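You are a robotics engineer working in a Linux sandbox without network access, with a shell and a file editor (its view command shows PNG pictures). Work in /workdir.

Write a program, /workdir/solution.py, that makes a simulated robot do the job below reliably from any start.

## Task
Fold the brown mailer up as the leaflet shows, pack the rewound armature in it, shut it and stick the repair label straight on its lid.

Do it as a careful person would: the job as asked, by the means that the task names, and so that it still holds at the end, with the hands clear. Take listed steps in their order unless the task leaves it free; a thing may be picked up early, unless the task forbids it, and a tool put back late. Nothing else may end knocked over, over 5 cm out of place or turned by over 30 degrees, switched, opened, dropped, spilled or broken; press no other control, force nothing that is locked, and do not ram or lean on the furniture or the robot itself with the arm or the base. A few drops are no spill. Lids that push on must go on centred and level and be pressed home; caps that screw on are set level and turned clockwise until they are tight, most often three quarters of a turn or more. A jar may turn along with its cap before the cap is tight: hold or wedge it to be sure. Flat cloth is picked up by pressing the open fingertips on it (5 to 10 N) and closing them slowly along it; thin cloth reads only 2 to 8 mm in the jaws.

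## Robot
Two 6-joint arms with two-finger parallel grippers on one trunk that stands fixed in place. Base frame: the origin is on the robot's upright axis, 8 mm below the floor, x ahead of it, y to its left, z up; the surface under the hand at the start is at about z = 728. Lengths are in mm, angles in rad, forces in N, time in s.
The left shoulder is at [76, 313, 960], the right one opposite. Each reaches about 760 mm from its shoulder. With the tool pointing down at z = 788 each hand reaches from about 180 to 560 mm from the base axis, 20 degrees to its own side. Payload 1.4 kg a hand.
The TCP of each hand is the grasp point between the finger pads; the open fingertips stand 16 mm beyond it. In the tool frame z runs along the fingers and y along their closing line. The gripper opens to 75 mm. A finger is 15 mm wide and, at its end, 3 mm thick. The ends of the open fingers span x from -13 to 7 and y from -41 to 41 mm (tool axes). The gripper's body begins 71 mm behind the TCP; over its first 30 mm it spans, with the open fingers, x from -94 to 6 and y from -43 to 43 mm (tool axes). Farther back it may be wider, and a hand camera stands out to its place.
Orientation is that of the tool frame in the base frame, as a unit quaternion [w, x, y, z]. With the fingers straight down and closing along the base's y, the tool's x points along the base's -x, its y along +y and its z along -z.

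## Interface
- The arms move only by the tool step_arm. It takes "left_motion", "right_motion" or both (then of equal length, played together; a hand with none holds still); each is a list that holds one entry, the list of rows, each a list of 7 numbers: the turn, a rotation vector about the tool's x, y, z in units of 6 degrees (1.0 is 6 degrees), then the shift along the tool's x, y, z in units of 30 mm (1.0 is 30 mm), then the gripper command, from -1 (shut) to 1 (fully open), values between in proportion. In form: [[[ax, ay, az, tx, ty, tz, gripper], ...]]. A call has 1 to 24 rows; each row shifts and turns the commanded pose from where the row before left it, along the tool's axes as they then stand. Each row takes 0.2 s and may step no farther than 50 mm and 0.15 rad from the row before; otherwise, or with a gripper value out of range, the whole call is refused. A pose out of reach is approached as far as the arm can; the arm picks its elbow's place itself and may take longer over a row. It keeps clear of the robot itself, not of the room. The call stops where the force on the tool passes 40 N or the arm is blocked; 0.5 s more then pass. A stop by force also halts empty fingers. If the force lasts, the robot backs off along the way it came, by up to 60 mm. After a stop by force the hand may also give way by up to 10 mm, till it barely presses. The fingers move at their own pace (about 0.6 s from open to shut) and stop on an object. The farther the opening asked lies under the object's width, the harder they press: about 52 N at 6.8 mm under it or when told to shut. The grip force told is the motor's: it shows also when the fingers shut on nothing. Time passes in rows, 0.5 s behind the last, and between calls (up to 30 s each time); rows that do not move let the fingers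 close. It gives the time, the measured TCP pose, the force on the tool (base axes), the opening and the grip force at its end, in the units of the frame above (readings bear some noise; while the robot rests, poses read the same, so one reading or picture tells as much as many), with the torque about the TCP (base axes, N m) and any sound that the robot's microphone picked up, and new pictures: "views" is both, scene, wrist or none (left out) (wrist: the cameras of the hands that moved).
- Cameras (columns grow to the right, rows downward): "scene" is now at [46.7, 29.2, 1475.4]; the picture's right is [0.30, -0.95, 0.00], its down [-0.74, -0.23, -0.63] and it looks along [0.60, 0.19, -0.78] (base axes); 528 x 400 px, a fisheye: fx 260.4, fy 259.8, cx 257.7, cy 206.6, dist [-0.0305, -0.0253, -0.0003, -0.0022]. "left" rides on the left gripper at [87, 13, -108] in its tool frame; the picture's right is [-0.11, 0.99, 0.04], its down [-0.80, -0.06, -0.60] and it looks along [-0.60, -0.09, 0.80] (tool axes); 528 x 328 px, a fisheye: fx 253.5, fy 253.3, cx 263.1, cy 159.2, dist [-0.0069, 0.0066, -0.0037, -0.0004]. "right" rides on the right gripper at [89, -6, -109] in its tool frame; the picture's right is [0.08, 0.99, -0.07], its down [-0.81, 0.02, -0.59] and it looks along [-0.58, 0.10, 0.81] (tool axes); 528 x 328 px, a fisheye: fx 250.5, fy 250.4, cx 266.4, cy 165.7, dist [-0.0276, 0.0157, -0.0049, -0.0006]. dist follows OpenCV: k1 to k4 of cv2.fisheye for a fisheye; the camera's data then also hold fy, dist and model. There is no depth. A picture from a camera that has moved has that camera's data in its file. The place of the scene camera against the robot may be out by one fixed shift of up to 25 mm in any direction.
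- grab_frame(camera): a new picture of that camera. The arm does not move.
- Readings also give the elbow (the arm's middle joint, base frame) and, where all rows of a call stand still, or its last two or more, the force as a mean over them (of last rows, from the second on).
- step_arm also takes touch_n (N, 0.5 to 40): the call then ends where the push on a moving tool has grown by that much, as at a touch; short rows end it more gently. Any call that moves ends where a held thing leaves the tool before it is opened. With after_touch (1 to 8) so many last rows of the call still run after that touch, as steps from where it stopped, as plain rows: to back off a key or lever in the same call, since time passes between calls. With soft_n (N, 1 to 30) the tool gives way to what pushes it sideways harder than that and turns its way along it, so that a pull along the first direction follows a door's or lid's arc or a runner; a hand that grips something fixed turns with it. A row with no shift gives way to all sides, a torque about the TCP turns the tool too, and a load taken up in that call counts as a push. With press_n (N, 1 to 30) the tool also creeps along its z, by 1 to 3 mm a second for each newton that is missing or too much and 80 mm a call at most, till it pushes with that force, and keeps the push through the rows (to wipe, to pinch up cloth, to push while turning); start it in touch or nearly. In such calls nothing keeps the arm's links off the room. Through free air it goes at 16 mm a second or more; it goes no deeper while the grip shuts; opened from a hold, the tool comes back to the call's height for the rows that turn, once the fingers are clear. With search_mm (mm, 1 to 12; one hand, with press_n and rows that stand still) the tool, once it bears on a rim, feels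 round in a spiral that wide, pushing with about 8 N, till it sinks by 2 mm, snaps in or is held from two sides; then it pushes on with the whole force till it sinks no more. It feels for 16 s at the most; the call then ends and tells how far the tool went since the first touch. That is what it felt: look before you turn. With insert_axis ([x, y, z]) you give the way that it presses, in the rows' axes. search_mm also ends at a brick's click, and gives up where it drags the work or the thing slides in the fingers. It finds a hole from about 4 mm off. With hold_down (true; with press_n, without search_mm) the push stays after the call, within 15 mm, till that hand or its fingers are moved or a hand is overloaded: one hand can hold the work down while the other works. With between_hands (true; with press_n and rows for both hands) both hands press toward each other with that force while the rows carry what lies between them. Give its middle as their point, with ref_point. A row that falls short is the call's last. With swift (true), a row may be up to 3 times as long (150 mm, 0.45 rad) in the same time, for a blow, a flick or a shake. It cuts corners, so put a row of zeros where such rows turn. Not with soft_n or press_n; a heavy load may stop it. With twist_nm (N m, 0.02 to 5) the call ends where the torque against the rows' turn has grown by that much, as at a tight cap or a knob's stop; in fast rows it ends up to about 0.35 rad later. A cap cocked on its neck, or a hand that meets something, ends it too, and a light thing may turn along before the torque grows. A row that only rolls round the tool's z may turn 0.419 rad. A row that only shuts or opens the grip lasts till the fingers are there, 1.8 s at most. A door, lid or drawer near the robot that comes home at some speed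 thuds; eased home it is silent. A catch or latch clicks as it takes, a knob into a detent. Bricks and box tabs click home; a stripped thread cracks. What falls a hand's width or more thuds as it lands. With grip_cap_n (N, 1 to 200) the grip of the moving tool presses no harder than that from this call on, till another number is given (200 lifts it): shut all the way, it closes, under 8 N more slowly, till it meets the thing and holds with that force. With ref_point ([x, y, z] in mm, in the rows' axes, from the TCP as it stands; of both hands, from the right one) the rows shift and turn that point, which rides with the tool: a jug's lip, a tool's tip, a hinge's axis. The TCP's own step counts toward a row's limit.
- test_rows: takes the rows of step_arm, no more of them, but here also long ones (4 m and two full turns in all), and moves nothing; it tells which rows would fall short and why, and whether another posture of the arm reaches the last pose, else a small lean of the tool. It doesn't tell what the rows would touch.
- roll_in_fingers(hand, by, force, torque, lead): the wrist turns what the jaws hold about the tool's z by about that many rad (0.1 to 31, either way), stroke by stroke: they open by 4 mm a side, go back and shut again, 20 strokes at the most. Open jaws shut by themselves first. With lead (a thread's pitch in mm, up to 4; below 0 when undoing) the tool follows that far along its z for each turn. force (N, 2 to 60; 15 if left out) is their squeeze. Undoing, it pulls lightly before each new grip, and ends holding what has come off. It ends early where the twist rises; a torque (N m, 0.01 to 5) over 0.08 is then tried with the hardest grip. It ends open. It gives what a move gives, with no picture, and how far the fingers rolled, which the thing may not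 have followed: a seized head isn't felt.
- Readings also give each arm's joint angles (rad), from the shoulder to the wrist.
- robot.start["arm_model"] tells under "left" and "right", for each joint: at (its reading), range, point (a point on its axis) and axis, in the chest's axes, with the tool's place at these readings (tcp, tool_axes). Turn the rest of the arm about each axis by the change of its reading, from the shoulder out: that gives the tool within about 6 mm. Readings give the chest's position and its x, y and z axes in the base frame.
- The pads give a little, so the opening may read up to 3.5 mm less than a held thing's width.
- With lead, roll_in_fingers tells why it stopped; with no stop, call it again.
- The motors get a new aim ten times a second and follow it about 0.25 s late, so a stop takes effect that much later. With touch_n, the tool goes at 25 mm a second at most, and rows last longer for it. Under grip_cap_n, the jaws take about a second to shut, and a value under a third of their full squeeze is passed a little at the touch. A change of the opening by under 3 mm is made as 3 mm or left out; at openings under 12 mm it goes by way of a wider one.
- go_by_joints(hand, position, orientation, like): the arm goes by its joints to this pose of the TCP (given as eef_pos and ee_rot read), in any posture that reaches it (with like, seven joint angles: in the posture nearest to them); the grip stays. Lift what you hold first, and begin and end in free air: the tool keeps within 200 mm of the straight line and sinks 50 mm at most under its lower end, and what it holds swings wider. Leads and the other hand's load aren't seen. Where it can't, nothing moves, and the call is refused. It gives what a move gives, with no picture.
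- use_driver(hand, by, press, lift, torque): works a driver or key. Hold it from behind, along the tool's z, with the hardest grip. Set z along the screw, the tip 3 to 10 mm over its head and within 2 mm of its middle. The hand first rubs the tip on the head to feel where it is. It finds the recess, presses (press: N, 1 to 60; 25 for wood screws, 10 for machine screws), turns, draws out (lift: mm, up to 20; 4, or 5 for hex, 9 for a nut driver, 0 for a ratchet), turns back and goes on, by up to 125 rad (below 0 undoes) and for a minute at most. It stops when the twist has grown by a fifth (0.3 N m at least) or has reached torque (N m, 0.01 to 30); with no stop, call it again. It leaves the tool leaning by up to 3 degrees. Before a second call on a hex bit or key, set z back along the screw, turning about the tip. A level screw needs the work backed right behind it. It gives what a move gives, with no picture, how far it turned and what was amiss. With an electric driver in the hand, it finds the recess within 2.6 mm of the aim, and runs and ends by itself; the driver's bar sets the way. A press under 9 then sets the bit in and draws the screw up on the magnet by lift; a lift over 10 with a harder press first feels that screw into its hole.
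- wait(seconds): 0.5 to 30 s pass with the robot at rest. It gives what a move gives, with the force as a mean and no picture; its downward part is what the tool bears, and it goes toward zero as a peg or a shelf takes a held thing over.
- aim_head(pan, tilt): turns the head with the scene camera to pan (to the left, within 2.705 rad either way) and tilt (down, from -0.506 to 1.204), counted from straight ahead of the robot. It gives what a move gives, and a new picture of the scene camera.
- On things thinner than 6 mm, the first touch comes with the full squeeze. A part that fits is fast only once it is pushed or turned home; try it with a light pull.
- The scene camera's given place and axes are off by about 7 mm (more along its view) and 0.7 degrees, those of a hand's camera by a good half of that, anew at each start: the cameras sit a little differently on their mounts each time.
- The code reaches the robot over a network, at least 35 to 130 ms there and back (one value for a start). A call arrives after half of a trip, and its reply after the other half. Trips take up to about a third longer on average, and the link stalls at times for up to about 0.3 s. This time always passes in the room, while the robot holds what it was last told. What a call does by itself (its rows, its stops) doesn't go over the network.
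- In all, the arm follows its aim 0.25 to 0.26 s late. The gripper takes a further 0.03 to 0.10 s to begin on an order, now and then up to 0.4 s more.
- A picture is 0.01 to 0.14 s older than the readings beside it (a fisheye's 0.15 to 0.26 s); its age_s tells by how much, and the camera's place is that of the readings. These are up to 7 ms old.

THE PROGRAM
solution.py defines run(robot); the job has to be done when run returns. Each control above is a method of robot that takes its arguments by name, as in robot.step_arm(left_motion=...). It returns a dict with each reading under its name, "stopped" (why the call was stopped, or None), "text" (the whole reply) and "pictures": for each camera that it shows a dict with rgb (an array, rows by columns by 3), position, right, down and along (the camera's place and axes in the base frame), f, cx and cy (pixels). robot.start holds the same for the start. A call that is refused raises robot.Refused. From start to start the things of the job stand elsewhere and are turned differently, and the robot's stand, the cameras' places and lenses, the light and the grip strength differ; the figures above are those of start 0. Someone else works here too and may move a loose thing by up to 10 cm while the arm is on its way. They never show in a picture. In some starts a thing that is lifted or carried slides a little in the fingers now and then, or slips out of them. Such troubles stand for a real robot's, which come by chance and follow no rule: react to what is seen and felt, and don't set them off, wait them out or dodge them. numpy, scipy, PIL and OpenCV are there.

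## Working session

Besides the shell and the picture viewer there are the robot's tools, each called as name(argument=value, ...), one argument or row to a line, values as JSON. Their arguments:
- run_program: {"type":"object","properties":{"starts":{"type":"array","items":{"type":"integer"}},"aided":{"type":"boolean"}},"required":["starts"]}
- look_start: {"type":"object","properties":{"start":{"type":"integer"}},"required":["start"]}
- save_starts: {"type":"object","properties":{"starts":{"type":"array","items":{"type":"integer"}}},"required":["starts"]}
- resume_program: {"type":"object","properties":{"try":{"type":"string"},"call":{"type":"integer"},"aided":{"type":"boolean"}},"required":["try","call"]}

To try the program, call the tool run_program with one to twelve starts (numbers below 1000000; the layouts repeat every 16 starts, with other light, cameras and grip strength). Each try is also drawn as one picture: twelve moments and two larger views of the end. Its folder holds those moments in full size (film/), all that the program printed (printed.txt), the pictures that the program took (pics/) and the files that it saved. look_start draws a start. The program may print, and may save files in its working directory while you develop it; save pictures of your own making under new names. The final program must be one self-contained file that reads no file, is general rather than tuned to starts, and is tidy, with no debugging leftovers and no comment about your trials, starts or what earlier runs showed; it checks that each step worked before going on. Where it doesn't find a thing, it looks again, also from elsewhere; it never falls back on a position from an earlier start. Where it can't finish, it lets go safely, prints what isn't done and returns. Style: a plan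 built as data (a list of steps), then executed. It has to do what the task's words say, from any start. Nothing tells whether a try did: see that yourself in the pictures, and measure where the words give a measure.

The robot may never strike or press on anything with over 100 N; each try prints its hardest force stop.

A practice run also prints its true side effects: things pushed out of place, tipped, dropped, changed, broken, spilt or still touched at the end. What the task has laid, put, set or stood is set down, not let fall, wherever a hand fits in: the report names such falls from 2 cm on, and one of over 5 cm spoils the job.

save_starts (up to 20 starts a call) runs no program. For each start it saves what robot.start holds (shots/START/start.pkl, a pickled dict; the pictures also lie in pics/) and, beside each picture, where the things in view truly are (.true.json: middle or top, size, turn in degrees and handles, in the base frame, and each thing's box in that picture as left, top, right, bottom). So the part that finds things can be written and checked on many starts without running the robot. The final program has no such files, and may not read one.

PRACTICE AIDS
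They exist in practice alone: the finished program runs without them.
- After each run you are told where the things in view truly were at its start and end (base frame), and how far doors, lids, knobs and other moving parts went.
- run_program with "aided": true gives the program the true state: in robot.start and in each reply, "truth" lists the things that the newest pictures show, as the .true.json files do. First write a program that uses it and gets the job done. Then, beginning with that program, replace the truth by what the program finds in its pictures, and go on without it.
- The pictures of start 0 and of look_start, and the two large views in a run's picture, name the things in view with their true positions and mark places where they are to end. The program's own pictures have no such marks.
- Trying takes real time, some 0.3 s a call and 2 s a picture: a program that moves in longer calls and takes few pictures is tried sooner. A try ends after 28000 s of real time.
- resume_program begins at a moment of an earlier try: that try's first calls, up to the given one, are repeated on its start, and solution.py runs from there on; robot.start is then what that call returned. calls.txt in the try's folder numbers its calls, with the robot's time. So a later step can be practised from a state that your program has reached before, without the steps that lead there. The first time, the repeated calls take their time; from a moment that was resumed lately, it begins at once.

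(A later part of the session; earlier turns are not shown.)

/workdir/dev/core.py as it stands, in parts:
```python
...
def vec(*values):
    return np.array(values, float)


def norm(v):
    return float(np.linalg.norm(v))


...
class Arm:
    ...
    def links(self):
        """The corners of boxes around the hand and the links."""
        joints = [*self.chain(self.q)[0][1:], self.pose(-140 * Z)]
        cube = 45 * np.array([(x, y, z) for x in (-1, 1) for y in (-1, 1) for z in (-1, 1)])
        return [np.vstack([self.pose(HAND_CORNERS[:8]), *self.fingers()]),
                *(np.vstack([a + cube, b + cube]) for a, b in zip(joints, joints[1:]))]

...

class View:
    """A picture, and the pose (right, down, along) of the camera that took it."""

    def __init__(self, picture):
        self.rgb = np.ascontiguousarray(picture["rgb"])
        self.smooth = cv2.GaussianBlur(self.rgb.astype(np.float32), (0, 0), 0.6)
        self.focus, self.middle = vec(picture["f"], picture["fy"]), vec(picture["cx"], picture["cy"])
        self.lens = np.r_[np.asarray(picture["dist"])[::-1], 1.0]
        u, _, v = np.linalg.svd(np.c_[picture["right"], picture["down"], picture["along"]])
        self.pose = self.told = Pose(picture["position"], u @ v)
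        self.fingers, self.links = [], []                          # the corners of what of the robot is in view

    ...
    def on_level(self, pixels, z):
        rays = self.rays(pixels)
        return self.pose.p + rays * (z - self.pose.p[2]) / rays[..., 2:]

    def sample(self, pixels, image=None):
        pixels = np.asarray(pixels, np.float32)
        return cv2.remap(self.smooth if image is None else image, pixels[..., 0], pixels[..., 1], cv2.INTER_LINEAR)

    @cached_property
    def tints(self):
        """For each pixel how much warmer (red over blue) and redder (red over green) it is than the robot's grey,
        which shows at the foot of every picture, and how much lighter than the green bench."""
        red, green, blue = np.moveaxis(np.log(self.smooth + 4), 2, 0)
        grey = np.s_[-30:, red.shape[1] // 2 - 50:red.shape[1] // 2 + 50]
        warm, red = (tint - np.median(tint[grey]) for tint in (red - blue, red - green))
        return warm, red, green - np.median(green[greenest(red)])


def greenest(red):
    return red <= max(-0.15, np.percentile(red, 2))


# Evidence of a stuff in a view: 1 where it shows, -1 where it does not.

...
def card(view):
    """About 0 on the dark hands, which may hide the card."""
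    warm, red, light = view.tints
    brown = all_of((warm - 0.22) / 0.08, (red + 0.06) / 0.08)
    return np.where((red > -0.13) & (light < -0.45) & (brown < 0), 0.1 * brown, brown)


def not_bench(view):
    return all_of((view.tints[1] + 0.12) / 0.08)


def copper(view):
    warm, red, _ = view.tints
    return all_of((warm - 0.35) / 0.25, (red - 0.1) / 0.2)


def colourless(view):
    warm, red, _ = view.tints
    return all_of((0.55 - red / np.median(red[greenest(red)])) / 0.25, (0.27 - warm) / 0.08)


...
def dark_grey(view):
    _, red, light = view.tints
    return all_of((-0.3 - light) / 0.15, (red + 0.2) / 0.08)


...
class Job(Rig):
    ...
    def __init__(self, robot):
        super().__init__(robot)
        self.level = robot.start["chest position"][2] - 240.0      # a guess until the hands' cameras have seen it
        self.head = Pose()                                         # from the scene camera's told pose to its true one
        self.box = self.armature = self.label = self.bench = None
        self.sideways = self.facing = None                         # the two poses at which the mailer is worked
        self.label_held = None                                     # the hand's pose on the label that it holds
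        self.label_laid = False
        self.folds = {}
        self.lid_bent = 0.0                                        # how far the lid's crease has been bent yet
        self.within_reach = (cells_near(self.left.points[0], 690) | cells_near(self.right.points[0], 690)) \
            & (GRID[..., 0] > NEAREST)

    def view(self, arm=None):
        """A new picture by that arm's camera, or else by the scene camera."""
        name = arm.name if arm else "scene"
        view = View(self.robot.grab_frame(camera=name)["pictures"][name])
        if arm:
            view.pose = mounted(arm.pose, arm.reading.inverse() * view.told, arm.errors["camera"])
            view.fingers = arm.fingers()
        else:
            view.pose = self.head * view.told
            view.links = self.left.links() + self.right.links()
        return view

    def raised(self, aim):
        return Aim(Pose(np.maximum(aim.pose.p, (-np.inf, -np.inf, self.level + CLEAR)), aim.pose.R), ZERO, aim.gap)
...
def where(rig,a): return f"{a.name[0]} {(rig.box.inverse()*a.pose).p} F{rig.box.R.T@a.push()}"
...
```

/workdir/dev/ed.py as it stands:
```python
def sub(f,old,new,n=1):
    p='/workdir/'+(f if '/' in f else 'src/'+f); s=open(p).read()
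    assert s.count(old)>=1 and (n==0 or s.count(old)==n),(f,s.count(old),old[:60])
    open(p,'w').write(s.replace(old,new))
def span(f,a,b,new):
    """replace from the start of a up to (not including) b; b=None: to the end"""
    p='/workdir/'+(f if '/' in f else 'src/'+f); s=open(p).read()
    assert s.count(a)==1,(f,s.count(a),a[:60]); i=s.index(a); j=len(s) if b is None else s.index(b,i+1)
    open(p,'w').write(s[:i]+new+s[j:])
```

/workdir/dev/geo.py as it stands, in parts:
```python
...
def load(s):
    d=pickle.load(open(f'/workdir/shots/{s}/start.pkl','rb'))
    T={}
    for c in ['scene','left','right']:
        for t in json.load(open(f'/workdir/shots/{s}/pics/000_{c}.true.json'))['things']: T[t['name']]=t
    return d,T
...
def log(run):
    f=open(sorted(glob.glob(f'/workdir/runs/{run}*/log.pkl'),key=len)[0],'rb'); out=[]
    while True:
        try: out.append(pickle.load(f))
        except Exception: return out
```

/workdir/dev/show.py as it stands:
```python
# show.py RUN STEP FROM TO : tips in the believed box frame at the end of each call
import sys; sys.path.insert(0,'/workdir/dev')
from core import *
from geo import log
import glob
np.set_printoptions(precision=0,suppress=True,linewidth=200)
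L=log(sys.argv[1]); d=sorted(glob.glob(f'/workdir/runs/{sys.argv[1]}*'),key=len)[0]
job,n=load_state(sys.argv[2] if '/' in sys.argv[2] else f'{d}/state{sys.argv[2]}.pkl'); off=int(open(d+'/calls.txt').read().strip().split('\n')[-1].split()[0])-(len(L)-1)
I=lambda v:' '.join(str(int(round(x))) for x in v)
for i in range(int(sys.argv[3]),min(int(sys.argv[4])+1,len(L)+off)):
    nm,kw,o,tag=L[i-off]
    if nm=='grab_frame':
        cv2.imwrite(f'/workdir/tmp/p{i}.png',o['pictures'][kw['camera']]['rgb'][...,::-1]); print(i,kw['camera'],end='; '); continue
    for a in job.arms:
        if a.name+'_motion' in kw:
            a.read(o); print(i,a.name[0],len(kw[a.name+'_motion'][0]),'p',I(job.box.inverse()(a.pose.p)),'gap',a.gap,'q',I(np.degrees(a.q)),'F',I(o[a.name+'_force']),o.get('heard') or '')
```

```bash
cd /workdir && python3 dev/show.py 108_start13 12 403 435; python3 - <<'E'
import sys; sys.path.insert(0,'dev')
from geo import log
L=log('108_start13/'.rstrip('/'))
for i in range(403,436):
    for t in L[i][2].get('truth') or []:
        if t['name'].startswith('rewound') or t['name']=='brown mailer': print(i,t['name'][:8],t['centre'],t['yaw'],t['tilt'])
E
python3 dev/show.py 108_start35 2 28 36 | grep -v ' p '
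```

```text
403 l 1 p -196 8 149 gap 74.9 q -7 17 110 57 53 -92 F -4 -2 -4 
403 r 1 p 196 9 150 gap 74.6 q 16 28 95 53 56 -72 F -5 -1 -1 
404 scene; 405 left; 406 right; 407 scene; 408 left; 409 right; 410 l 11 p -262 -44 173 gap 74.9 q -4 12 109 62 89 -20 F 0 1 -1 
410 r 11 p 391 -107 174 gap 74.6 q -3 12 109 63 90 -15 F -4 0 -2 
411 l 10 p -218 179 124 gap 74.9 q 6 30 106 14 94 -80 F -6 0 1 
412 left; 413 l 5 p -216 255 39 gap 64.0 q 4 53 90 5 92 -89 F -9 1 2 
414 l 1 p -217 258 42 gap 64.0 q 4 53 89 5 91 -89 F -1 0 0 
415 l 1 p -218 257 41 gap 64.0 q 4 53 89 6 91 -89 F 1 -1 3 
416 l 3 p -215 276 20 gap 64.0 q 4 59 82 6 91 -89 F -11 -1 6 
417 l 1 p -215 276 15 gap 35.6 q 4 60 82 6 91 -89 F -3 0 2 
418 l 1 p -215 276 15 gap 35.6 q 4 60 82 6 91 -89 F -1 0 2 
419 l 17 p -217 -23 34 gap 35.6 q 15 20 142 6 96 -71 F 3 0 -4 
420 l 17 p 7 6 93 gap 35.6 q 43 36 96 40 101 -43 F -8 7 2 
421 l 1 p 7 5 92 gap 35.6 q 43 36 96 40 100 -43 F -7 6 6 
422 l 1 p 6 6 92 gap 35.6 q 43 36 96 39 100 -43 F -6 3 7 
423 l 1 p 6 7 92 gap 35.6 q 43 36 97 39 100 -43 F 0 -2 8 
424 l 1 p 7 6 92 gap 35.6 q 43 36 97 39 100 -43 F -4 3 10 
425 l 8 p 24 0 16 gap 35.6 q 45 49 93 33 101 -41 F 0 -2 -5 
426 l 2 p 12 6 22 gap 35.6 q 44 47 96 31 101 -42 F 2 -2 -4 
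427 l 1 p 12 6 22 gap 35.6 q 44 47 96 31 101 -42 F 1 -1 -4 
428 l 1 p 11 6 22 gap 35.6 q 44 47 96 31 101 -42 F 0 -2 -4 
429 l 3 p 11 6 15 gap 35.6 q 44 47 96 30 101 -42 F 2 -3 2 
430 l 4 p 11 7 15 gap 43.6 q 44 47 96 30 101 -42 F 0 0 0 
431 l 11 p -178 -40 141 gap 43.6 q 24 1 132 37 98 -62 F 5 -4 1 
432 l 10 p -181 9 150 gap 74.6 q -5 17 111 55 53 -89 F -4 -2 -1 
432 r 10 p 209 7 150 gap 74.6 q 15 27 95 55 56 -74 F -6 -1 -1 
433 scene; 434 left; 435 right; 403 brown ma [387.0, 73.0, 718.0] -85.0 0
403 rewound  [639.0, 310.0, 734.0] -92.0 0
404 brown ma [387.0, 73.0, 718.0] -85.0 0
404 rewound  [639.0, 310.0, 734.0] -92.0 0
405 brown ma [387.0, 73.0, 718.0] -85.0 0
405 rewound  [639.0, 310.0, 734.0] -92.0 0
406 brown ma [387.0, 73.0, 718.0] -85.0 0
406 rewound  [639.0, 310.0, 734.0] -92.0 0
407 brown ma [387.0, 73.0, 718.0] -85.0 0
407 rewound  [639.0, 310.0, 734.0] -92.0 0
408 brown ma [387.0, 73.0, 718.0] -85.0 0
408 rewound  [639.0, 310.0, 734.0] -92.0 0
409 brown ma [387.0, 73.0, 718.0] -85.0 0
409 rewound  [639.0, 310.0, 734.0] -92.0 0
410 brown ma [387.0, 73.0, 718.0] -85.0 0
410 rewound  [639.0, 310.0, 734.0] -92.0 0
411 brown ma [387.0, 73.0, 718.0] -85.0 0
411 rewound  [639.0, 310.0, 734.0] -92.0 0
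412 brown ma [387.0, 73.0, 718.0] -85.0 0
412 rewound  [639.0, 310.0, 734.0] -92.0 0
413 brown ma [387.0, 73.0, 718.0] -85.0 0
413 rewound  [639.0, 310.0, 734.0] -92.0 0
414 brown ma [387.0, 73.0, 718.0] -85.0 0
414 rewound  [639.0, 310.0, 734.0] -92.0 0
415 brown ma [387.0, 73.0, 718.0] -85.0 0
415 rewound  [639.0, 310.0, 734.0] -92.0 0
416 brown ma [387.0, 73.0, 718.0] -85.0 0
416 rewound  [639.0, 310.0, 734.0] -92.0 0
417 brown ma [387.0, 73.0, 718.0] -85.0 0
417 rewound  [640.0, 310.0, 734.0] -92.0 2
418 brown ma [387.0, 73.0, 718.0] -85.0 0
418 rewound  [640.0, 310.0, 734.0] -92.0 2
419 brown ma [337.0, 58.0, 718.0] -50.0 0
419 rewound  [343.0, 287.0, 753.0] -84.0 21
420 brown ma [399.0, -118.0, 718.0] -36.0 1
420 rewound  [392.0, 65.0, 812.0] -85.0 20
421 brown ma [399.0, -118.0, 718.0] -36.0 0
421 rewound  [392.0, 65.0, 812.0] -85.0 21
422 brown ma [399.0, -118.0, 718.0] -36.0 0
422 rewound  [392.0, 65.0, 811.0] -85.0 21
423 brown ma [399.0, -118.0, 718.0] -36.0 0
423 rewound  [392.0, 65.0, 811.0] -85.0 20
424 brown ma [399.0, -118.0, 718.0] -36.0 0
424 rewound  [392.0, 65.0, 812.0] -85.0 20
425 brown ma [430.0, -165.0, 718.0] -21.0 0
425 rewound  [387.0, 48.0, 735.0] -85.0 22
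426 brown ma [430.0, -165.0, 718.0] -21.0 0
426 rewound  [392.0, 60.0, 741.0] -85.0 21
427 brown ma [430.0, -165.0, 718.0] -21.0 0
427 rewound  [392.0, 61.0, 741.0] -85.0 21
428 brown ma [430.0, -165.0, 718.0] -21.0 0
428 rewound  [392.0, 61.0, 741.0] -85.0 21
429 brown ma [430.0, -165.0, 718.0] -21.0 0
429 rewound  [393.0, 62.0, 735.0] -85.0 21
430 brown ma [430.0, -165.0, 718.0] -21.0 0
430 rewound  [393.0, 62.0, 734.0] -85.0 23
431 brown ma [430.0, -165.0, 718.0] -21.0 0
431 rewound  [393.0, 62.0, 734.0] -85.0 23
432 brown ma [431.0, -164.0, 727.0] -21.0 12
432 rewound  [393.0, 62.0, 734.0] -85.0 23
433 brown ma [431.0, -164.0, 727.0] -21.0 12
433 rewound  [393.0, 62.0, 734.0] -85.0 23
434 brown ma [431.0, -164.0, 727.0] -21.0 12
434 rewound  [393.0, 62.0, 734.0] -85.0 23
435 brown ma [431.0, -164.0, 727.0] -21.0 12
435 rewound  [393.0, 62.0, 734.0] -85.0 23
```

```bash
cd /workdir && cat > dev/events.py <<'E'
# events.py FROM: things that jumped while no hand was near
import sys,glob; sys.path.insert(0,'/workdir/dev')
from geo import log
import numpy as np
for r in sorted(glob.glob('/workdir/runs/[0-9]*')):
    name=r.split('/')[-1]
    if int(name[:3])<int(sys.argv[1]) or not glob.glob(r+'/log.pkl'): continue
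    L=log(name); last={}
    for i,(nm,kw,o,tag) in enumerate(L):
        for t in o.get('truth') or []:
            if 'now' in t or 'inside' in t['name']: continue
            c=np.array(t['centre']); p=last.get(t['name']); last[t['name']]=(i,c)
            if p is not None and np.linalg.norm(c-p[1])>12:
                d=min(np.linalg.norm(np.array(L[j][2][h+'_eef_pos'])-q) for j in range(p[0],i+1) for h in('left','right') for q in(c,p[1]) if h+'_eef_pos' in L[j][2])
                if d>(200 if t['name']=='brown mailer' else 70): print(name,p[0],i,t['name'],p[1],c,int(d))
E
python3 dev/events.py 80; grep -oh "packed \[[^]]*\] | \(ARM\|pack\)" runs/10[5-8]*/out.txt; ls runs/108_start35/pics | head -40
```

```text
087_start16 418 419 rewound armature [406. 120. 749.] [437. 121. 749.] 105
090_start16 56 57 rewound armature [363. 128. 776.] [395. 256. 749.] 87
092_start16 46 47 rewound armature [401. 119. 749.] [357. 126. 749.] 118
093_start16 65 66 rewound armature [404. 119. 749.] [360. 127. 749.] 97
093_start16 69 70 rewound armature [353. 127. 749.] [361. 147. 749.] 117
095_start16 59 60 rewound armature [406. 119. 749.] [363. 128. 749.] 115
095_start16 60 61 rewound armature [363. 128. 749.] [369. 140. 749.] 115
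096_start16 58 59 rewound armature [406. 119. 749.] [358. 129. 749.] 114
099_start16 16 17 label feeder [ 441. -290.  765.] [ 420. -293.  765.] 91
101_start2 130 131 repair label [ 545. -180.  797.] [ 536. -152.  804.] 132
101_start2 133 134 repair label [ 537. -138.  804.] [ 526. -121.  795.] 103
101_start2 138 139 repair label [ 531. -107.  768.] [ 521. -101.  761.] 74
101_start2 206 207 repair label [ 518. -101.  744.] [ 513. -101.  755.] 175
101_start2 207 208 repair label [ 513. -101.  755.] [ 515. -101.  737.] 184
101_start2 217 218 repair label [ 515. -101.  737.] [ 512. -105.  751.] 173
101_start2 218 219 repair label [ 512. -105.  751.] [514. -95. 726.] 173
101_start5 416 417 rewound armature [397.  -5. 743.] [426.  -2. 744.] 124
103_start3 502 503 label feeder [ 386. -318.  765.] [ 371. -311.  765.] 94
105_start15 383 384 rewound armature [374. -76. 731.] [434.  22. 731.] 92
105_start15 384 385 rewound armature [434.  22. 731.] [429. -28. 731.] 167
105_start3 378 379 rewound armature [ 423. -110.  749.] [ 434. -160.  750.] 152
106_start10 467 468 rewound armature [361. 107. 751.] [389. 108. 751.] 123
106_start2 449 450 rewound armature [383. 172. 746.] [412. 174. 747.] 152
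107_start15 556 557 rewound armature [406. 190. 731.] [423. 191. 732.] 142
107_start8 465 466 rewound armature [401.  22. 748.] [434.  24. 748.] 135
108_start13 418 419 brown mailer [387.  73. 718.] [337.  58. 718.] 222
108_start14 442 443 rewound armature [400. -11. 743.] [417. -10. 744.] 134
108_start33 531 532 rewound armature [429.  -3. 747.] [442.  -3. 746.] 150
packed [0.5 0.8 0.4] | ARM
packed [-0.6 0.7 -0.2] | pack
packed [0.8 0.6 0.1] | ARM
packed [0.3 0.3 0.2] | ARM
packed [0.4 0.7 -0.2] | ARM
packed [-0.8 0.6 -0.4] | ARM
packed [0.3 0.3 0. ] | ARM
packed [0.5 0.5 0.3] | ARM
packed [0.5 0.9 0.3] | ARM
packed [-0. -1. 0.] | ARM
packed [0.3 0.8 0.1] | ARM
packed [0.8 0.6 -0.1] | ARM
packed [0.6 0.6 -0.2] | ARM
000_left.json
000_left.png
000_right.json
000_right.png
000_scene.json
000_scene.png
004_scene.json
004_scene.png
005_scene.json
005_scene.png
006_scene.json
006_scene.png
008_left.json
008_left.png
011_left.json
011_left.png
013_left.json
013_left.png
016_left.json
016_left.png
020_right.json
020_right.png
022_right.json
022_right.png
024_right.json
024_right.png
027_right.json
027_right.png
029_scene.json
029_scene.png
031_scene.json
031_scene.png
032_scene.json
032_scene.png
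034_left.json
034_left.png
037_scene.json
037_scene.png
038_scene.json
038_scene.png
```

```bash
cd /workdir && cat > tmp/v.py <<'E'
import sys; sys.path.insert(0,'/workdir/dev')
from core import *
from geo import log
L=log('108_start35')
for i,(nm,kw,o,tag) in enumerate(L):
    if nm=='grab_frame' and kw['camera']=='left' and i>28:
        v=View(o['pictures']['left']); break
print(i)
g=lambda m:cv2.cvtColor(np.uint8((m+1)*127),cv2.COLOR_GRAY2BGR)
cv2.imwrite('tmp/a.png',np.vstack([np.hstack([v.rgb[...,::-1],g(not_bench(v))]),np.hstack([g(dark_grey(v)),g(copper(v))])]))
print(v.rgb[-30:,214:314].reshape(-1,3).mean(0))
E
python3 tmp/v.py
```

```text
30
[73.1 88.9 64.3]
```

View /workdir/tmp/a.png

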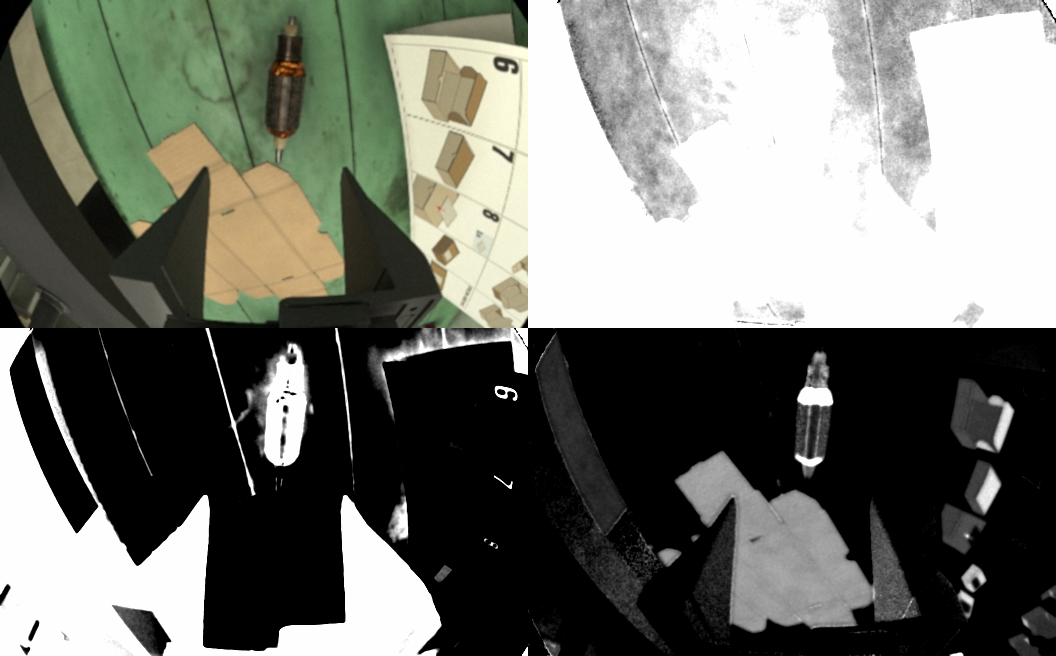

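```bash
cd /workdir && cat > tmp/v.py <<'E'
import sys,glob; sys.path.insert(0,'/workdir/dev')
from core import *
from geo import log,load
np.set_printoptions(precision=2,suppress=True,linewidth=200)
def refs(v):
    r,g,b=np.moveaxis(np.log(v.smooth+4),2,0); m=r.shape[1]//2; out=[]
    s=np.s_[-30:,m-50:m+50]; out+=[np.median((r-b)[s]),np.median((r-g)[s]),np.median(v.smooth[s][...,1])]
    s=np.s_[-30:,m-100:m+100]; k=(g[s]<np.percentile(g[s],15)+0.5); out+=[np.median((r-b)[s][k]),np.median((r-g)[s][k]),np.median(v.smooth[s][...,1][k]),k.mean()]
    return out
for r in sorted(glob.glob('runs/10[6-8]*')):
    L=log(r[5:]); R={}
    for nm,kw,o,tag in L:
        if nm=='grab_frame' and tag!='dev': R.setdefault(kw['camera'],[]).append(refs(View(o['pictures'][kw['camera']])))
    for c,a in R.items():
        a=np.array(a); print(r[5:].ljust(12),c[0],np.median(a,0),'span',np.ptp(a[:,[0,1,3,4]],axis=0),a[:,6].min().round(2))
E
python3 tmp/v.py
```

```text
106_start10  s [ 0.15  0.11 61.08  0.12  0.1  55.34  0.54] span [0.01 0.   0.   0.  ] 0.54
106_start10  l [ 0.07 -0.01 21.8   0.06 -0.05 14.51  0.46] span [0.05 0.14 0.09 0.18] 0.38
106_start10  r [-0.03 -0.09 44.84 -0.03 -0.1  36.1   0.54] span [0.12 0.17 0.14 0.19] 0.31
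106_start15  s [ 0.09  0.05 52.94  0.08  0.05 52.34  0.83] span [0.01 0.   0.   0.  ] 0.83
106_start15  l [ 0.1   0.08 26.44  0.12  0.08 16.    0.44] span [0.06 0.08 0.07 0.12] 0.36
106_start15  r [ 0.07 -0.   39.7   0.09 -0.   32.12  0.53] span [0.06 0.01 0.09 0.02] 0.41
106_start2   s [ 0.02 -0.08 74.23 -0.01 -0.08 69.73  0.55] span [0.01 0.   0.   0.  ] 0.55
106_start2   l [ 0.01 -0.06 41.27  0.04 -0.06 23.14  0.42] span [0.08 0.13 0.09 0.17] 0.37
106_start2   r [ 0.05 -0.09 47.23  0.08 -0.09 35.34  0.45] span [0.11 0.14 0.24 0.19] 0.23
106_start8   s [-0.06 -0.05 38.44 -0.07 -0.06 36.46  0.36] span [0.02 0.01 0.02 0.01] 0.36
106_start8   l [-0.1  -0.13 35.   -0.11 -0.14 23.76  0.45] span [0.05 0.1  0.06 0.14] 0.36
106_start8   r [-0.01  0.01 39.17  0.   -0.01 24.6   0.44] span [0.02 0.02 0.04 0.08] 0.38
107_start11  s [ 0.07  0.06 83.03  0.05  0.05 69.82  0.43] span [0.01 0.01 0.01 0.01] 0.42
107_start11  l [ 0.15  0.04 36.48  0.15  0.01 24.96  0.44] span [0.15 0.13 0.16 0.17] 0.34
107_start11  r [-0.07 -0.08 36.94 -0.08 -0.11 31.97  0.48] span [0.04 0.1  0.07 0.15] 0.37
107_start15  s [ 0.09  0.05 52.95  0.08  0.05 52.35  0.83] span [0. 0. 0. 0.] 0.83
107_start15  l [ 0.1   0.08 27.28  0.11  0.08 16.58  0.44] span [0.07 0.08 0.08 0.12] 0.35
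107_start15  r [ 0.07 -0.   39.26  0.09 -0.   30.83  0.51] span [0.06 0.01 0.09 0.03] 0.41
107_start8   s [-0.06 -0.05 38.4  -0.07 -0.06 36.44  0.36] span [0.02 0.01 0.02 0.01] 0.36
107_start8   l [-0.1  -0.12 36.29 -0.11 -0.16 24.68  0.45] span [0.05 0.09 0.06 0.14] 0.37
107_start8   r [-0.01  0.01 39.75  0.   -0.01 25.4   0.46] span [0.02 0.02 0.05 0.08] 0.39
107_start9   s [-0.06 -0.07 67.45 -0.06 -0.07 66.45  0.77] span [0. 0. 0. 0.] 0.76
107_start9   l [ 0.03 -0.   37.22  0.01 -0.05 23.49  0.43] span [0.16 0.15 0.22 0.24] 0.26
107_start9   r [-0.02 -0.07 55.91 -0.02 -0.09 31.41  0.36] span [0.09 0.16 0.14 0.2 ] 0.24
108_start12  s [ 0.19  0.08 61.85  0.17  0.08 57.76  0.46] span [0.01 0.01 0.01 0.  ] 0.46
108_start12  l [ 0.11 -0.02 36.65  0.12 -0.03 30.74  0.51] span [0.13 0.14 0.17 0.15] 0.28
108_start12  r [ 0.08 -0.06 42.43  0.1  -0.08 26.15  0.35] span [0.11 0.12 0.19 0.16] 0.26
108_start13  s [-0.07 -0.01 53.39 -0.07 -0.02 49.81  0.35] span [0.01 0.01 0.01 0.01] 0.35
108_start13  l [-0.03 -0.07 29.61 -0.01 -0.08 18.    0.39] span [0.18 0.14 0.26 0.2 ] 0.31
108_start13  r [-0.03 -0.06 44.52 -0.   -0.07 29.95  0.51] span [0.04 0.05 0.11 0.14] 0.31
108_start14  s [ 0.25  0.07 51.2   0.22  0.04 42.33  0.32] span [0.02 0.01 0.02 0.02] 0.31
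108_start14  l [ 0.08 -0.01 35.17  0.09 -0.03 32.4   0.6 ] span [0.15 0.14 0.16 0.21] 0.4
108_start14  r [ 0.08  0.02 38.78  0.09 -0.   32.24  0.54] span [0.02 0.04 0.05 0.11] 0.42
108_start32  s [ 0.01 -0.06 72.09 -0.01 -0.06 70.23  0.62] span [0.02 0.   0.   0.  ] 0.59
108_start32  l [ 0.01 -0.09 29.01  0.02 -0.11 21.47  0.49] span [0.05 0.14 0.08 0.18] 0.26
108_start32  r [ 0.13 -0.06 46.81  0.16 -0.06 31.71  0.47] span [0.23 0.23 0.24 0.26] 0.22
108_start33  s [ 0.   -0.04 76.11  0.   -0.04 65.71  0.7 ] span [0. 0. 0. 0.] 0.7
108_start33  l [ 0.09 -0.02 24.5   0.08 -0.03 21.96  0.5 ] span [0.03 0.11 0.06 0.13] 0.39
108_start33  r [ 0.03 -0.07 49.3   0.03 -0.1  32.33  0.48] span [0.03 0.09 0.04 0.17] 0.38
108_start35  s [ 0.19  0.03 63.76  0.13  0.   42.77  0.26] span [0.02 0.01 0.01 0.01] 0.26
108_start35  l [ 0.1  -0.21 95.1   0.15 -0.06 31.65  0.66] span [0.19 0.24 0.1  0.1 ] 0.56
108_start35  r [ 0.21  0.07 36.32  0.3   0.09 19.63  0.36] span [0.1  0.05 0.16 0.06] 0.28
```

```bash
cd /workdir && cat > tmp/v.py <<'E'
import sys,glob; sys.path.insert(0,'/workdir/dev')
from core import *
from geo import log,load
np.set_printoptions(precision=2,suppress=True,linewidth=200)
def refs(v):
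    r,g,b=np.moveaxis(np.log(v.smooth+4),2,0); m=r.shape[1]//2; out=[]
    s=np.s_[-30:,m-50:m+50]; out+=[np.median((r-b)[s]),np.median((r-g)[s])]
    G=g-(r+b)/2; lit=g>np.log(50)
    k=lit&((r-g)<np.percentile((r-g)[lit],3)+0.15)
    w,e=np.median((r-b)[k]),np.median((r-g)[k]); out+=[w,e]
    c=lit&(r-b>w+0.45)&(r-g>e+0.35)&(g>np.median(g[k])-0.2)
    out+=[np.median((r-b)[c])-w,np.median((r-g)[c])-e] if c.sum()>500 else [np.nan]*2
    return out+[k.mean()]
for r in sorted(glob.glob('runs/10[7-8]*')):
    L=log(r[5:]); R={}
    for nm,kw,o,tag in L:
        if nm=='grab_frame' and tag!='dev': R.setdefault(kw['camera'],[]).append(refs(View(o['pictures'][kw['camera']])))
    for c,a in R.items():
        a=np.array(a); m=np.nanmedian(a,0); print(r[5:].ljust(12),c[0],'bench-grey',m[2:4]-m[:2],'card-bench',m[4:6],'span',(np.nanmax(a,0)-np.nanmin(a,0))[2:6],a[:,6].min().round(2))
E
python3 tmp/v.py
```

```text
107_start11  s bench-grey [-0.17 -0.36] card-bench [0.88 0.56] span [0.   0.01 0.37 0.03] 0.11
107_start11  l bench-grey [-0.13 -0.31] card-bench [0.55 0.52] span [0.03 0.08 0.12 0.12] 0.07
107_start11  r bench-grey [-0.16 -0.32] card-bench [0.61 0.52] span [0.03 0.03 0.14 0.07] 0.11
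107_start15  s bench-grey [-0.06 -0.26] card-bench [0.56 0.46] span [0.01 0.01 0.09 0.02] 0.11
107_start15  l bench-grey [-0.07 -0.2 ] card-bench [0.48 0.42] span [0.04 0.1  0.08 0.09] 0.08
107_start15  r bench-grey [-0.1  -0.27] card-bench [0.54 0.45] span [0.05 0.06 0.13 0.09] 0.11
107_start8   s bench-grey [ 0.   -0.19] card-bench [0.49 0.39] span [0.02 0.09 0.1  0.05] 0.2
107_start8   l bench-grey [ 0.05 -0.17] card-bench [0.48 0.39] span [0.02 0.07 0.1  0.07] 0.16
107_start8   r bench-grey [ 0.05 -0.15] card-bench [nan nan] span [0.05 0.1   nan  nan] 0.27
107_start9   s bench-grey [-0.12 -0.29] card-bench [0.6  0.45] span [0.01 0.01 0.16 0.05] 0.13
107_start9   l bench-grey [-0.15 -0.25] card-bench [0.61 0.49] span [0.05 0.07 0.15 0.11] 0.09
107_start9   r bench-grey [-0.16 -0.24] card-bench [0.6  0.47] span [0.03 0.05 0.18 0.07] 0.15
108_start12  s bench-grey [-0.19 -0.3 ] card-bench [0.62 0.45] span [0.01 0.01 0.12 0.02] 0.12
108_start12  l bench-grey [-0.15 -0.22] card-bench [0.59 0.45] span [0.04 0.06 0.12 0.08] 0.13
108_start12  r bench-grey [-0.17 -0.24] card-bench [0.6  0.45] span [0.03 0.03 0.1  0.07] 0.17
108_start13  s bench-grey [-0.16 -0.3 ] card-bench [0.59 0.49] span [0.01 0.01 0.2  0.02] 0.1
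108_start13  l bench-grey [-0.14 -0.23] card-bench [0.52 0.44] span [0.03 0.05 0.1  0.05] 0.08
108_start13  r bench-grey [-0.15 -0.28] card-bench [0.57 0.43] span [0.17 0.26 0.09 0.06] 0.1
108_start14  s bench-grey [-0.16 -0.4 ] card-bench [0.64 0.54] span [0.01 0.01 0.24 0.14] 0.1
108_start14  l bench-grey [-0.06 -0.24] card-bench [0.49 0.5 ] span [0.03 0.06 0.1  0.09] 0.1
108_start14  r bench-grey [-0.1  -0.35] card-bench [0.59 0.5 ] span [0.03 0.05 0.2  0.11] 0.11
108_start32  s bench-grey [-0.15 -0.27] card-bench [0.55 0.43] span [0.01 0.01 0.16 0.03] 0.11
108_start32  l bench-grey [-0.16 -0.26] card-bench [0.59 0.46] span [0.05 0.06 0.15 0.1 ] 0.1
108_start32  r bench-grey [-0.15 -0.19] card-bench [0.54 0.45] span [0.03 0.03 0.16 0.05] 0.14
108_start33  s bench-grey [ 0.04 -0.29] card-bench [0.5 0.6] span [0.   0.01 0.04 0.15] 0.11
108_start33  l bench-grey [ 0.08 -0.19] card-bench [nan nan] span [0.02 0.08  nan  nan] 0.1
108_start33  r bench-grey [ 0.02 -0.27] card-bench [0.46 0.46] span [0.02 0.02 0.06 0.04] 0.15
108_start35  s bench-grey [-0.15 -0.37] card-bench [0.54 0.54] span [0. 0. 0. 0.] 0.15
108_start35  l bench-grey [-0.03 -0.06] card-bench [0.46 0.46] span [0.01 0.01 0.01 0.01] 0.19
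108_start35  r bench-grey [-0.15 -0.29] card-bench [0.46 0.44] span [0.02 0.01 0.01 0.  ] 0.15/workdir/tmp/v.py:19: RuntimeWarning: All-NaN slice encountered
  a=np.array(a); m=np.nanmedian(a,0); print(r[5:].ljust(12),c[0],'bench-grey',m[2:4]-m[:2],'card-bench',m[4:6],'span',(np.nanmax(a,0)-np.nanmin(a,0))[2:6],a[:,6].min().round(2))
```

```bash
cd /workdir && cat > tmp/v.py <<'E'
import sys,glob; sys.path.insert(0,'/workdir/dev')
from core import *
from geo import log,load
np.set_printoptions(precision=2,suppress=True,linewidth=200)
def refs(v):
    r,g,b=np.moveaxis(np.log(v.smooth+4),2,0); m=r.shape[1]//2
    s=np.s_[-30:,m-50:m+50]; G=np.where(g>np.log(50),np.minimum(g-r,g-b+0.1),-1)
    k=G>np.percentile(G,98)-0.15
    return vec(np.median((r-b)[k])-np.median((r-b)[s]),np.median((r-g)[k])-np.median((r-g)[s]))
for s in range(16): print(s,*[refs(View(load(t)[0]['pictures']['scene'])) for t in (s,s+16)],end=' | ')
E
python3 tmp/v.py; echo; cat src/e_track.py; cat dev/looks.py
```

```text
0 [ 0.04 -0.18] [ 0.05 -0.25] | 1 [ 0.   -0.23] [-0.06 -0.2 ] | 2 [-0.02 -0.2 ] [-0.16 -0.29] | 3 [-0.08 -0.25] [-0.02 -0.32] | 4 [ 0.   -0.22] [-0.16 -0.31] | 5 [-0.21 -0.4 ] [-0.03 -0.25] | 6 [-0.08 -0.3 ] [-0.2  -0.25] | 7 [-0.06 -0.32] [-0.08 -0.24] | 8 [-0.01 -0.2 ] [-0.03 -0.29] | 9 [-0.17 -0.29] [-0.03 -0.16] | 10 [-0.1  -0.28] [-0.06 -0.2 ] | 11 [-0.14 -0.37] [-0.02 -0.2 ] | 12 [-0.13 -0.29] [ 0.02 -0.26] | 13 [ 0.04 -0.05] [-0.1  -0.28] | 14 [-0.13 -0.39] [ 0.01 -0.24] | 15 [-0.12 -0.26] [ 0.04 -0.05] | 
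# ---------------------------------------------------------------- following the mailer while it is folded

NAMES = list(PANELS)
CORNERS = [np.array([(x, y, z) for x, y in panel.outline for z in (0, CARD)]) for panel in PANELS.values()]
EDGE_POINTS, EDGE_NORMALS, EDGE_FREE = (np.concatenate(part) for part in zip(*MARKS.values()))
EDGE_OWNERS = np.concatenate([np.full(len(points), k) for k, (points, _, _) in enumerate(MARKS.values())])
HALF = 260                                           # half the side of the maps below, at 1 mm a cell


def panel_map():
    cells = np.full((2 * HALF, 2 * HALF), 255, np.uint8)
    for k, panel in enumerate(PANELS.values()):
        cv2.fillPoly(cells, [np.int32(np.round(panel.outline)) + HALF], k)
    return cells


PANEL_MAP = panel_map()


class CloseUp:
    """A view redrawn without the lens's bend, centred on a point, with 1 mm to a pixel at that point."""

    def __init__(self, view, point, stuff=card):
        along = unit(point - view.pose.p)
        right = unit(np.cross(view.pose.R[:, 1], along))
        self.pose = Pose(view.pose.p, np.c_[right, np.cross(along, right), along])
        self.focus = max(150.0, norm(point - view.pose.p))
        self.weight = min(1.0, 300 / self.focus)
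        rows, columns = np.mgrid[-HALF:HALF, -HALF:HALF]
        pixels = view.project(self.pose(np.dstack([columns, rows, np.full(rows.shape, self.focus)])))
        self.evidence = view.sample(pixels, stuff(view))
        for corners in view.fingers:
            hidden = cv2.convexHull(np.int32(np.clip(self.project(corners), -9999, 9999)))
            cv2.fillConvexPoly(self.evidence, hidden, 0)
        self.inner = np.float32(ndimage.minimum_filter(self.evidence, 7) > 0)
        self.shade = view.sample(pixels, np.log(view.smooth[..., :2].sum(axis=2) + 30))

    def project(self, points):
        local = (points - self.pose.p) @ self.pose.R
        return HALF + self.focus * local[..., :2] / np.maximum(local[..., 2:], 10)

    def outline_score(self, slabs):
        """How much more card than background the slabs cover."""
        mask = np.zeros(self.evidence.shape, np.uint8)
        for corners in slabs:
            cv2.fillConvexPoly(mask, cv2.convexHull(np.int32(16 * self.project(corners))), 1, shift=4)
        return cv2.mean(self.evidence, mask)[0] * cv2.countNonZero(mask)

    def edge_score(self, origins, axes):
        """How well the panels' visible edges lie on changes of shade within the card."""
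        R, eye = axes[EDGE_OWNERS], self.pose.p
        points = origins[EDGE_OWNERS] + np.einsum("nij,nj->ni", R, EDGE_POINTS)
        outward, face = np.einsum("nij,nj->ni", R, EDGE_NORMALS), R[:, :, 2]
        rays = points - eye
        corner = -np.sign((rays * outward).sum(axis=1) * (rays * face).sum(axis=1))
        points = points + (CARD / 2 * corner * EDGE_FREE)[:, None] * face
        eyes, flat_rays = np.einsum("kij,ki->kj", axes, eye - origins)[:, None], (points - eye) @ axes
        share = (CARD / 2 - eyes[..., 2]) / (flat_rays[..., 2] + 1e-9)
        x, y = (np.clip(eyes[..., k] + share * flat_rays[..., k] + HALF + 0.5, 0, 2 * HALF - 1).astype(int)
                for k in (0, 1))
        seen = ~((PANEL_MAP[y, x] == np.arange(len(axes))[:, None]) & (share > 0) & (share < 0.98)).any(axis=0)
        pixels = self.project(points[seen])
        tangents = self.project(points[seen] + np.cross(outward[seen], face[seen])) - pixels
        lengths = np.linalg.norm(tangents, axis=1) + 1e-6
        across = 1.2 * np.c_[-tangents[:, 1], tangents[:, 0]] / lengths[:, None]
        sides = np.float32([pixels + across, pixels - across])
        shade, inner = (cv2.remap(image, sides, None, cv2.INTER_LINEAR) for image in (self.shade, self.inner))
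        step = (np.tanh(abs(shade[0] - shade[1]) / 0.15) - 0.25) * inner.min(axis=0)
        return float(step @ np.minimum(lengths, 1.0))


def climb(score, best, low, high, steps):
    """The values between low and high that score best: by sweeps, then by a cloud of trials that shrinks."""
    for k in 2 * list(range(len(best))):
        trials = np.tile(best, (int((high[k] - low[k]) / steps[k]) + 2, 1))
        trials[1:, k] = np.linspace(low[k], high[k], len(trials) - 1)
        best = max(trials, key=score)
    dice, spread = np.random.default_rng(0), np.diag((0.6 * steps) ** 2)
    for _ in range(12):
        trials = dice.multivariate_normal(best, spread, 24)
        elite = np.array(sorted(trials, key=score)[-5:])
        spread = 0.6 * spread + 0.4 * (elite - best).T @ (elite - best) / len(elite)
        best = elite.mean(axis=0)
    return best


def likeness(close_ups, box, folds):
    poses = [box * pose for pose in panel_poses(folds).values()]
    slabs = [pose(corners) for pose, corners in zip(poses, CORNERS)]
    origins, axes = np.array([pose.p for pose in poses]), np.array([pose.R for pose in poses])
    return sum(view.weight * (view.outline_score(slabs) + 10 * view.edge_score(origins, axes)) for view in close_ups)


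def fit_mailer(views, box, folds, ranges, reach=12.0):
    """The mailer's pose and folds that explain the views best; ranges names the creases that may have moved."""
    close_ups = [CloseUp(view, box((0, 10, 45))) for view in views]

    def unpack(x):
        return flat_pose(x[-3], x[-2], box.p[2], x[-1]), {**folds, **dict(zip(ranges, x))}

    place, slack = vec(*box.p[:2], box.yaw), vec(reach, reach, 3 + reach / 4)
    low, high = np.array([*ranges.values(), *zip(place - slack, place + slack)]).T
    guess = np.clip(vec(*(folds.get(name, 0) for name in ranges), *place), low, high)
    steps = vec(*[3] * len(ranges), *np.maximum(slack / 12, (3, 3, 1.5)))
    return unpack(climb(lambda x: likeness(close_ups, *unpack(x)), guess, low, high, steps))


# collects the looks (scene+hands) of aided runs with the truth, for offline tests of the fit
import sys; sys.path.insert(0,'/workdir/dev')
from core import *
from geo import log
import glob
def collect(run):
    L=log(run); d=glob.glob(f'/workdir/runs/{run}*')[0]; out=[]; T={}
    st=sorted((int(re.findall(r'state(\d+)',p)[0]),p) for p in glob.glob(d+'/state*.pkl'))
    if st[-1][0]<5: return out
    job,_=load_state(st[-1][1]); off=int(open(d+'/calls.txt').read().strip().split('\n')[-1].split()[0])-(len(L)-1)
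    n5=load_state(d+'/state5.pkl')[1] if st[0][0]<=5 else 0
    for i,(nm,kw,o,tag) in enumerate(L):
        T.update({t['name']:t for t in o.get('truth') or []})
        if nm in('step_arm','go_by_joints'):
            for a in job.arms: a.read(o)
        if i+off>n5 and nm=='grab_frame' and not tag and kw['camera']=='right' and L[i-1][1].get('camera')=='left':
            views=[]
            for (_,k,oo,_),a in zip(L[i-2:i+1],(None,*job.arms)):
                v=View(oo['pictures'][k['camera']]); v.pose=mounted(a.pose,a.reading.inverse()*v.told,a.errors['camera']) if a else job.head*v.told; views.append(v)
            m=T['brown mailer']; b=job.dev*flat_pose(*(vec(*m['centre'])-1.5*Z),m['yaw'])
            out.append((f'{run}:{i+off}',views,flat_pose(*b.p[:2],job.level,b.yaw),{FOLDNAME[n[13:]]:t['now'] for n,t in T.items() if 'now' in t}))
    return out
def draw(views,box,folds,name):
    rows=[]
    for v in views:
        c=CloseUp(v,box((0,10,45))); r,cc=np.mgrid[-HALF:HALF,-HALF:HALF]
        im=np.uint8(v.sample(v.project(c.pose(np.dstack([cc,r,np.full(r.shape,c.focus)])))))[...,::-1].copy()
        ev=cv2.cvtColor(np.uint8(127+c.evidence*100),cv2.COLOR_GRAY2BGR)
        for p,cs in zip(panel_poses(folds).values(),CORNERS): cv2.polylines(ev,[np.int32(c.project((box*p)(cs[::2])))],True,(0,0,255),1)
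        rows.append(np.vstack([im[90:430,20:500],ev[90:430,20:500]]))
    cv2.imwrite(name,np.hstack(rows))
```

```bash
cd /workdir && cp dev/core.py tmp/core_old.py && cat > tmp/e.py <<'E'
import sys; sys.path.insert(0,'dev'); from ed import *
span('d_vision','    @cached_property\n    def tints','# Evidence of a stuff','''    def bench_tints(self):
        """The usual tints of the greenest pixels, which show the bench."""
        warm, red, light = self.tints
        green = np.where(light > np.log(35), np.minimum(-red, warm - red + 0.1), -1)
        return np.median(self.tints[:, green > np.percentile(green, 98) - 0.12], axis=1)

    def foot_tints(self):
        middle = self.rgb.shape[1] // 2
        return np.median(self.tints[:, -30:, middle - 50:middle + 50], axis=(1, 2))

    def balance(self, grey, green):
        """Count the colours from grey, with the bench's green at a fixed depth, and the light from the bench's."""
        self.tints -= np.float32([*grey, self.bench_tints()[2]])[:, None, None]
        self.tints[1] *= np.where(self.tints[1] < 0, BENCH_RED / min(green[1], -0.12), 1)


''')
sub('d_vision','''        self.fingers, self.links''','''        red, green, blue = np.moveaxis(np.log(self.smooth + 4), 2, 0)
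        self.tints = np.array([red - blue, red - green, green])    # how warm, how red and how light each pixel is
        self.fingers, self.links''')
sub('d_vision','class View:','BENCH_RED = -0.3\n\n\nclass View:')
sub('d_vision','(red > -0.13) & (light','(red > -0.18) & (light')
sub('d_vision','red / np.median(red[greenest(red)])','red / BENCH_RED')
sub('g_job','''        if arm:
            view.pose = mounted''','''        self.bench_seen[name].append(view.bench_tints()[:2])
        bench = np.median(self.bench_seen[name], axis=0)
        if arm:
            view.pose = mounted''')
sub('g_job','''self.right.links()
        return view''','''self.right.links()
            self.green = bench - view.foot_tints()[:2]             # the robot's grey plate shows at its foot
        view.balance(bench - self.green, self.green)
        return view''')
sub('g_job','''        self.box = self.armature = self.label''','''        self.green = vec(-0.1, BENCH_RED)                          # the bench's tints against grey
        self.bench_seen = defaultdict(list)                        # and as each camera has shown them
        self.box = self.armature = self.label''')
E
cat dev/ed.py; python3 tmp/e.py; head -20 src/a_base.py; grep -n "cached_property\|\.tints\|greenest" src/*.py
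```

```text
def sub(f,old,new,n=1):
    p='/workdir/'+(f if '/' in f else 'src/'+f); s=open(p).read()
    assert s.count(old)>=1 and (n==0 or s.count(old)==n),(f,s.count(old),old[:60])
    open(p,'w').write(s.replace(old,new))
def span(f,a,b,new):
    """replace from the start of a up to (not including) b; b=None: to the end"""
    p='/workdir/'+(f if '/' in f else 'src/'+f); s=open(p).read()
    assert s.count(a)==1,(f,s.count(a),a[:60]); i=s.index(a); j=len(s) if b is None else s.index(b,i+1)
    open(p,'w').write(s[:i]+new+s[j:])
"""Fold a roll-end mailer, pack an armature in it, shut it and label its lid.

Lengths are in mm, forces in N; angles are in degrees unless they are joint angles or rotation vectors.
The mailer's own frame has its origin on the bench under the middle of its floor, x along its length,
y toward the lid and z up.
"""
import math
import re
from collections import namedtuple
from contextlib import suppress
from functools import cached_property

import cv2
import numpy as np
from scipy import ndimage
from scipy.optimize import least_squares

X, Y, Z = np.eye(3)
ZERO = np.zeros(3)

src/a_base.py:11:from functools import cached_property
src/d_vision.py:38:    @cached_property
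src/d_vision.py:45:        return warm, red, green - np.median(green[greenest(red)])
src/d_vision.py:48:def greenest(red):
src/d_vision.py:60:    warm, red, light = view.tints
src/d_vision.py:66:    return all_of((view.tints[1] + 0.12) / 0.08)
src/d_vision.py:70:    warm, red, _ = view.tints
src/d_vision.py:75:    warm, red, _ = view.tints
src/d_vision.py:76:    return all_of((0.55 - red / np.median(red[greenest(red)])) / 0.25, (0.27 - warm) / 0.08)
src/d_vision.py:80:    return all_of((view.tints[2] + 0.05) / 0.2, colourless(view))
src/d_vision.py:84:    return all_of((-0.1 - view.tints[2]) / 0.12, colourless(view))
src/d_vision.py:88:    _, red, light = view.tints
src/d_vision.py:116:    _, red, light = view.tintsTraceback (most recent call last):
  File "/workdir/tmp/e.py", line 2, in <module>
    span('d_vision','    @cached_property\n    def tints','# Evidence of a stuff','''    def bench_tints(self):
    ~~~~^^^^^^^^^^^^^^^^^^^^^^^^^^^^^^^^^^^^^^^^^^^^^^^^^^^^^^^^^^^^^^^^^^^^^^^^^^^^^^^^^^^^^^^^^^^^^^^^^^^^^^^
            """The usual tints of the greenest pixels, which show the bench."""
            ^^^^^^^^^^^^^^^^^^^^^^^^^^^^^^^^^^^^^^^^^^^^^^^^^^^^^^^^^^^^^^^^^^^
    ...<13 lines>...
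    
    
    ''')
    ^^^^
  File "/workdir/dev/ed.py", line 7, in span
    p='/workdir/'+(f if '/' in f else 'src/'+f); s=open(p).read()
                                                   ~~~~^^^
FileNotFoundError: [Errno 2] No such file or directory: '/workdir/src/d_vision'
```

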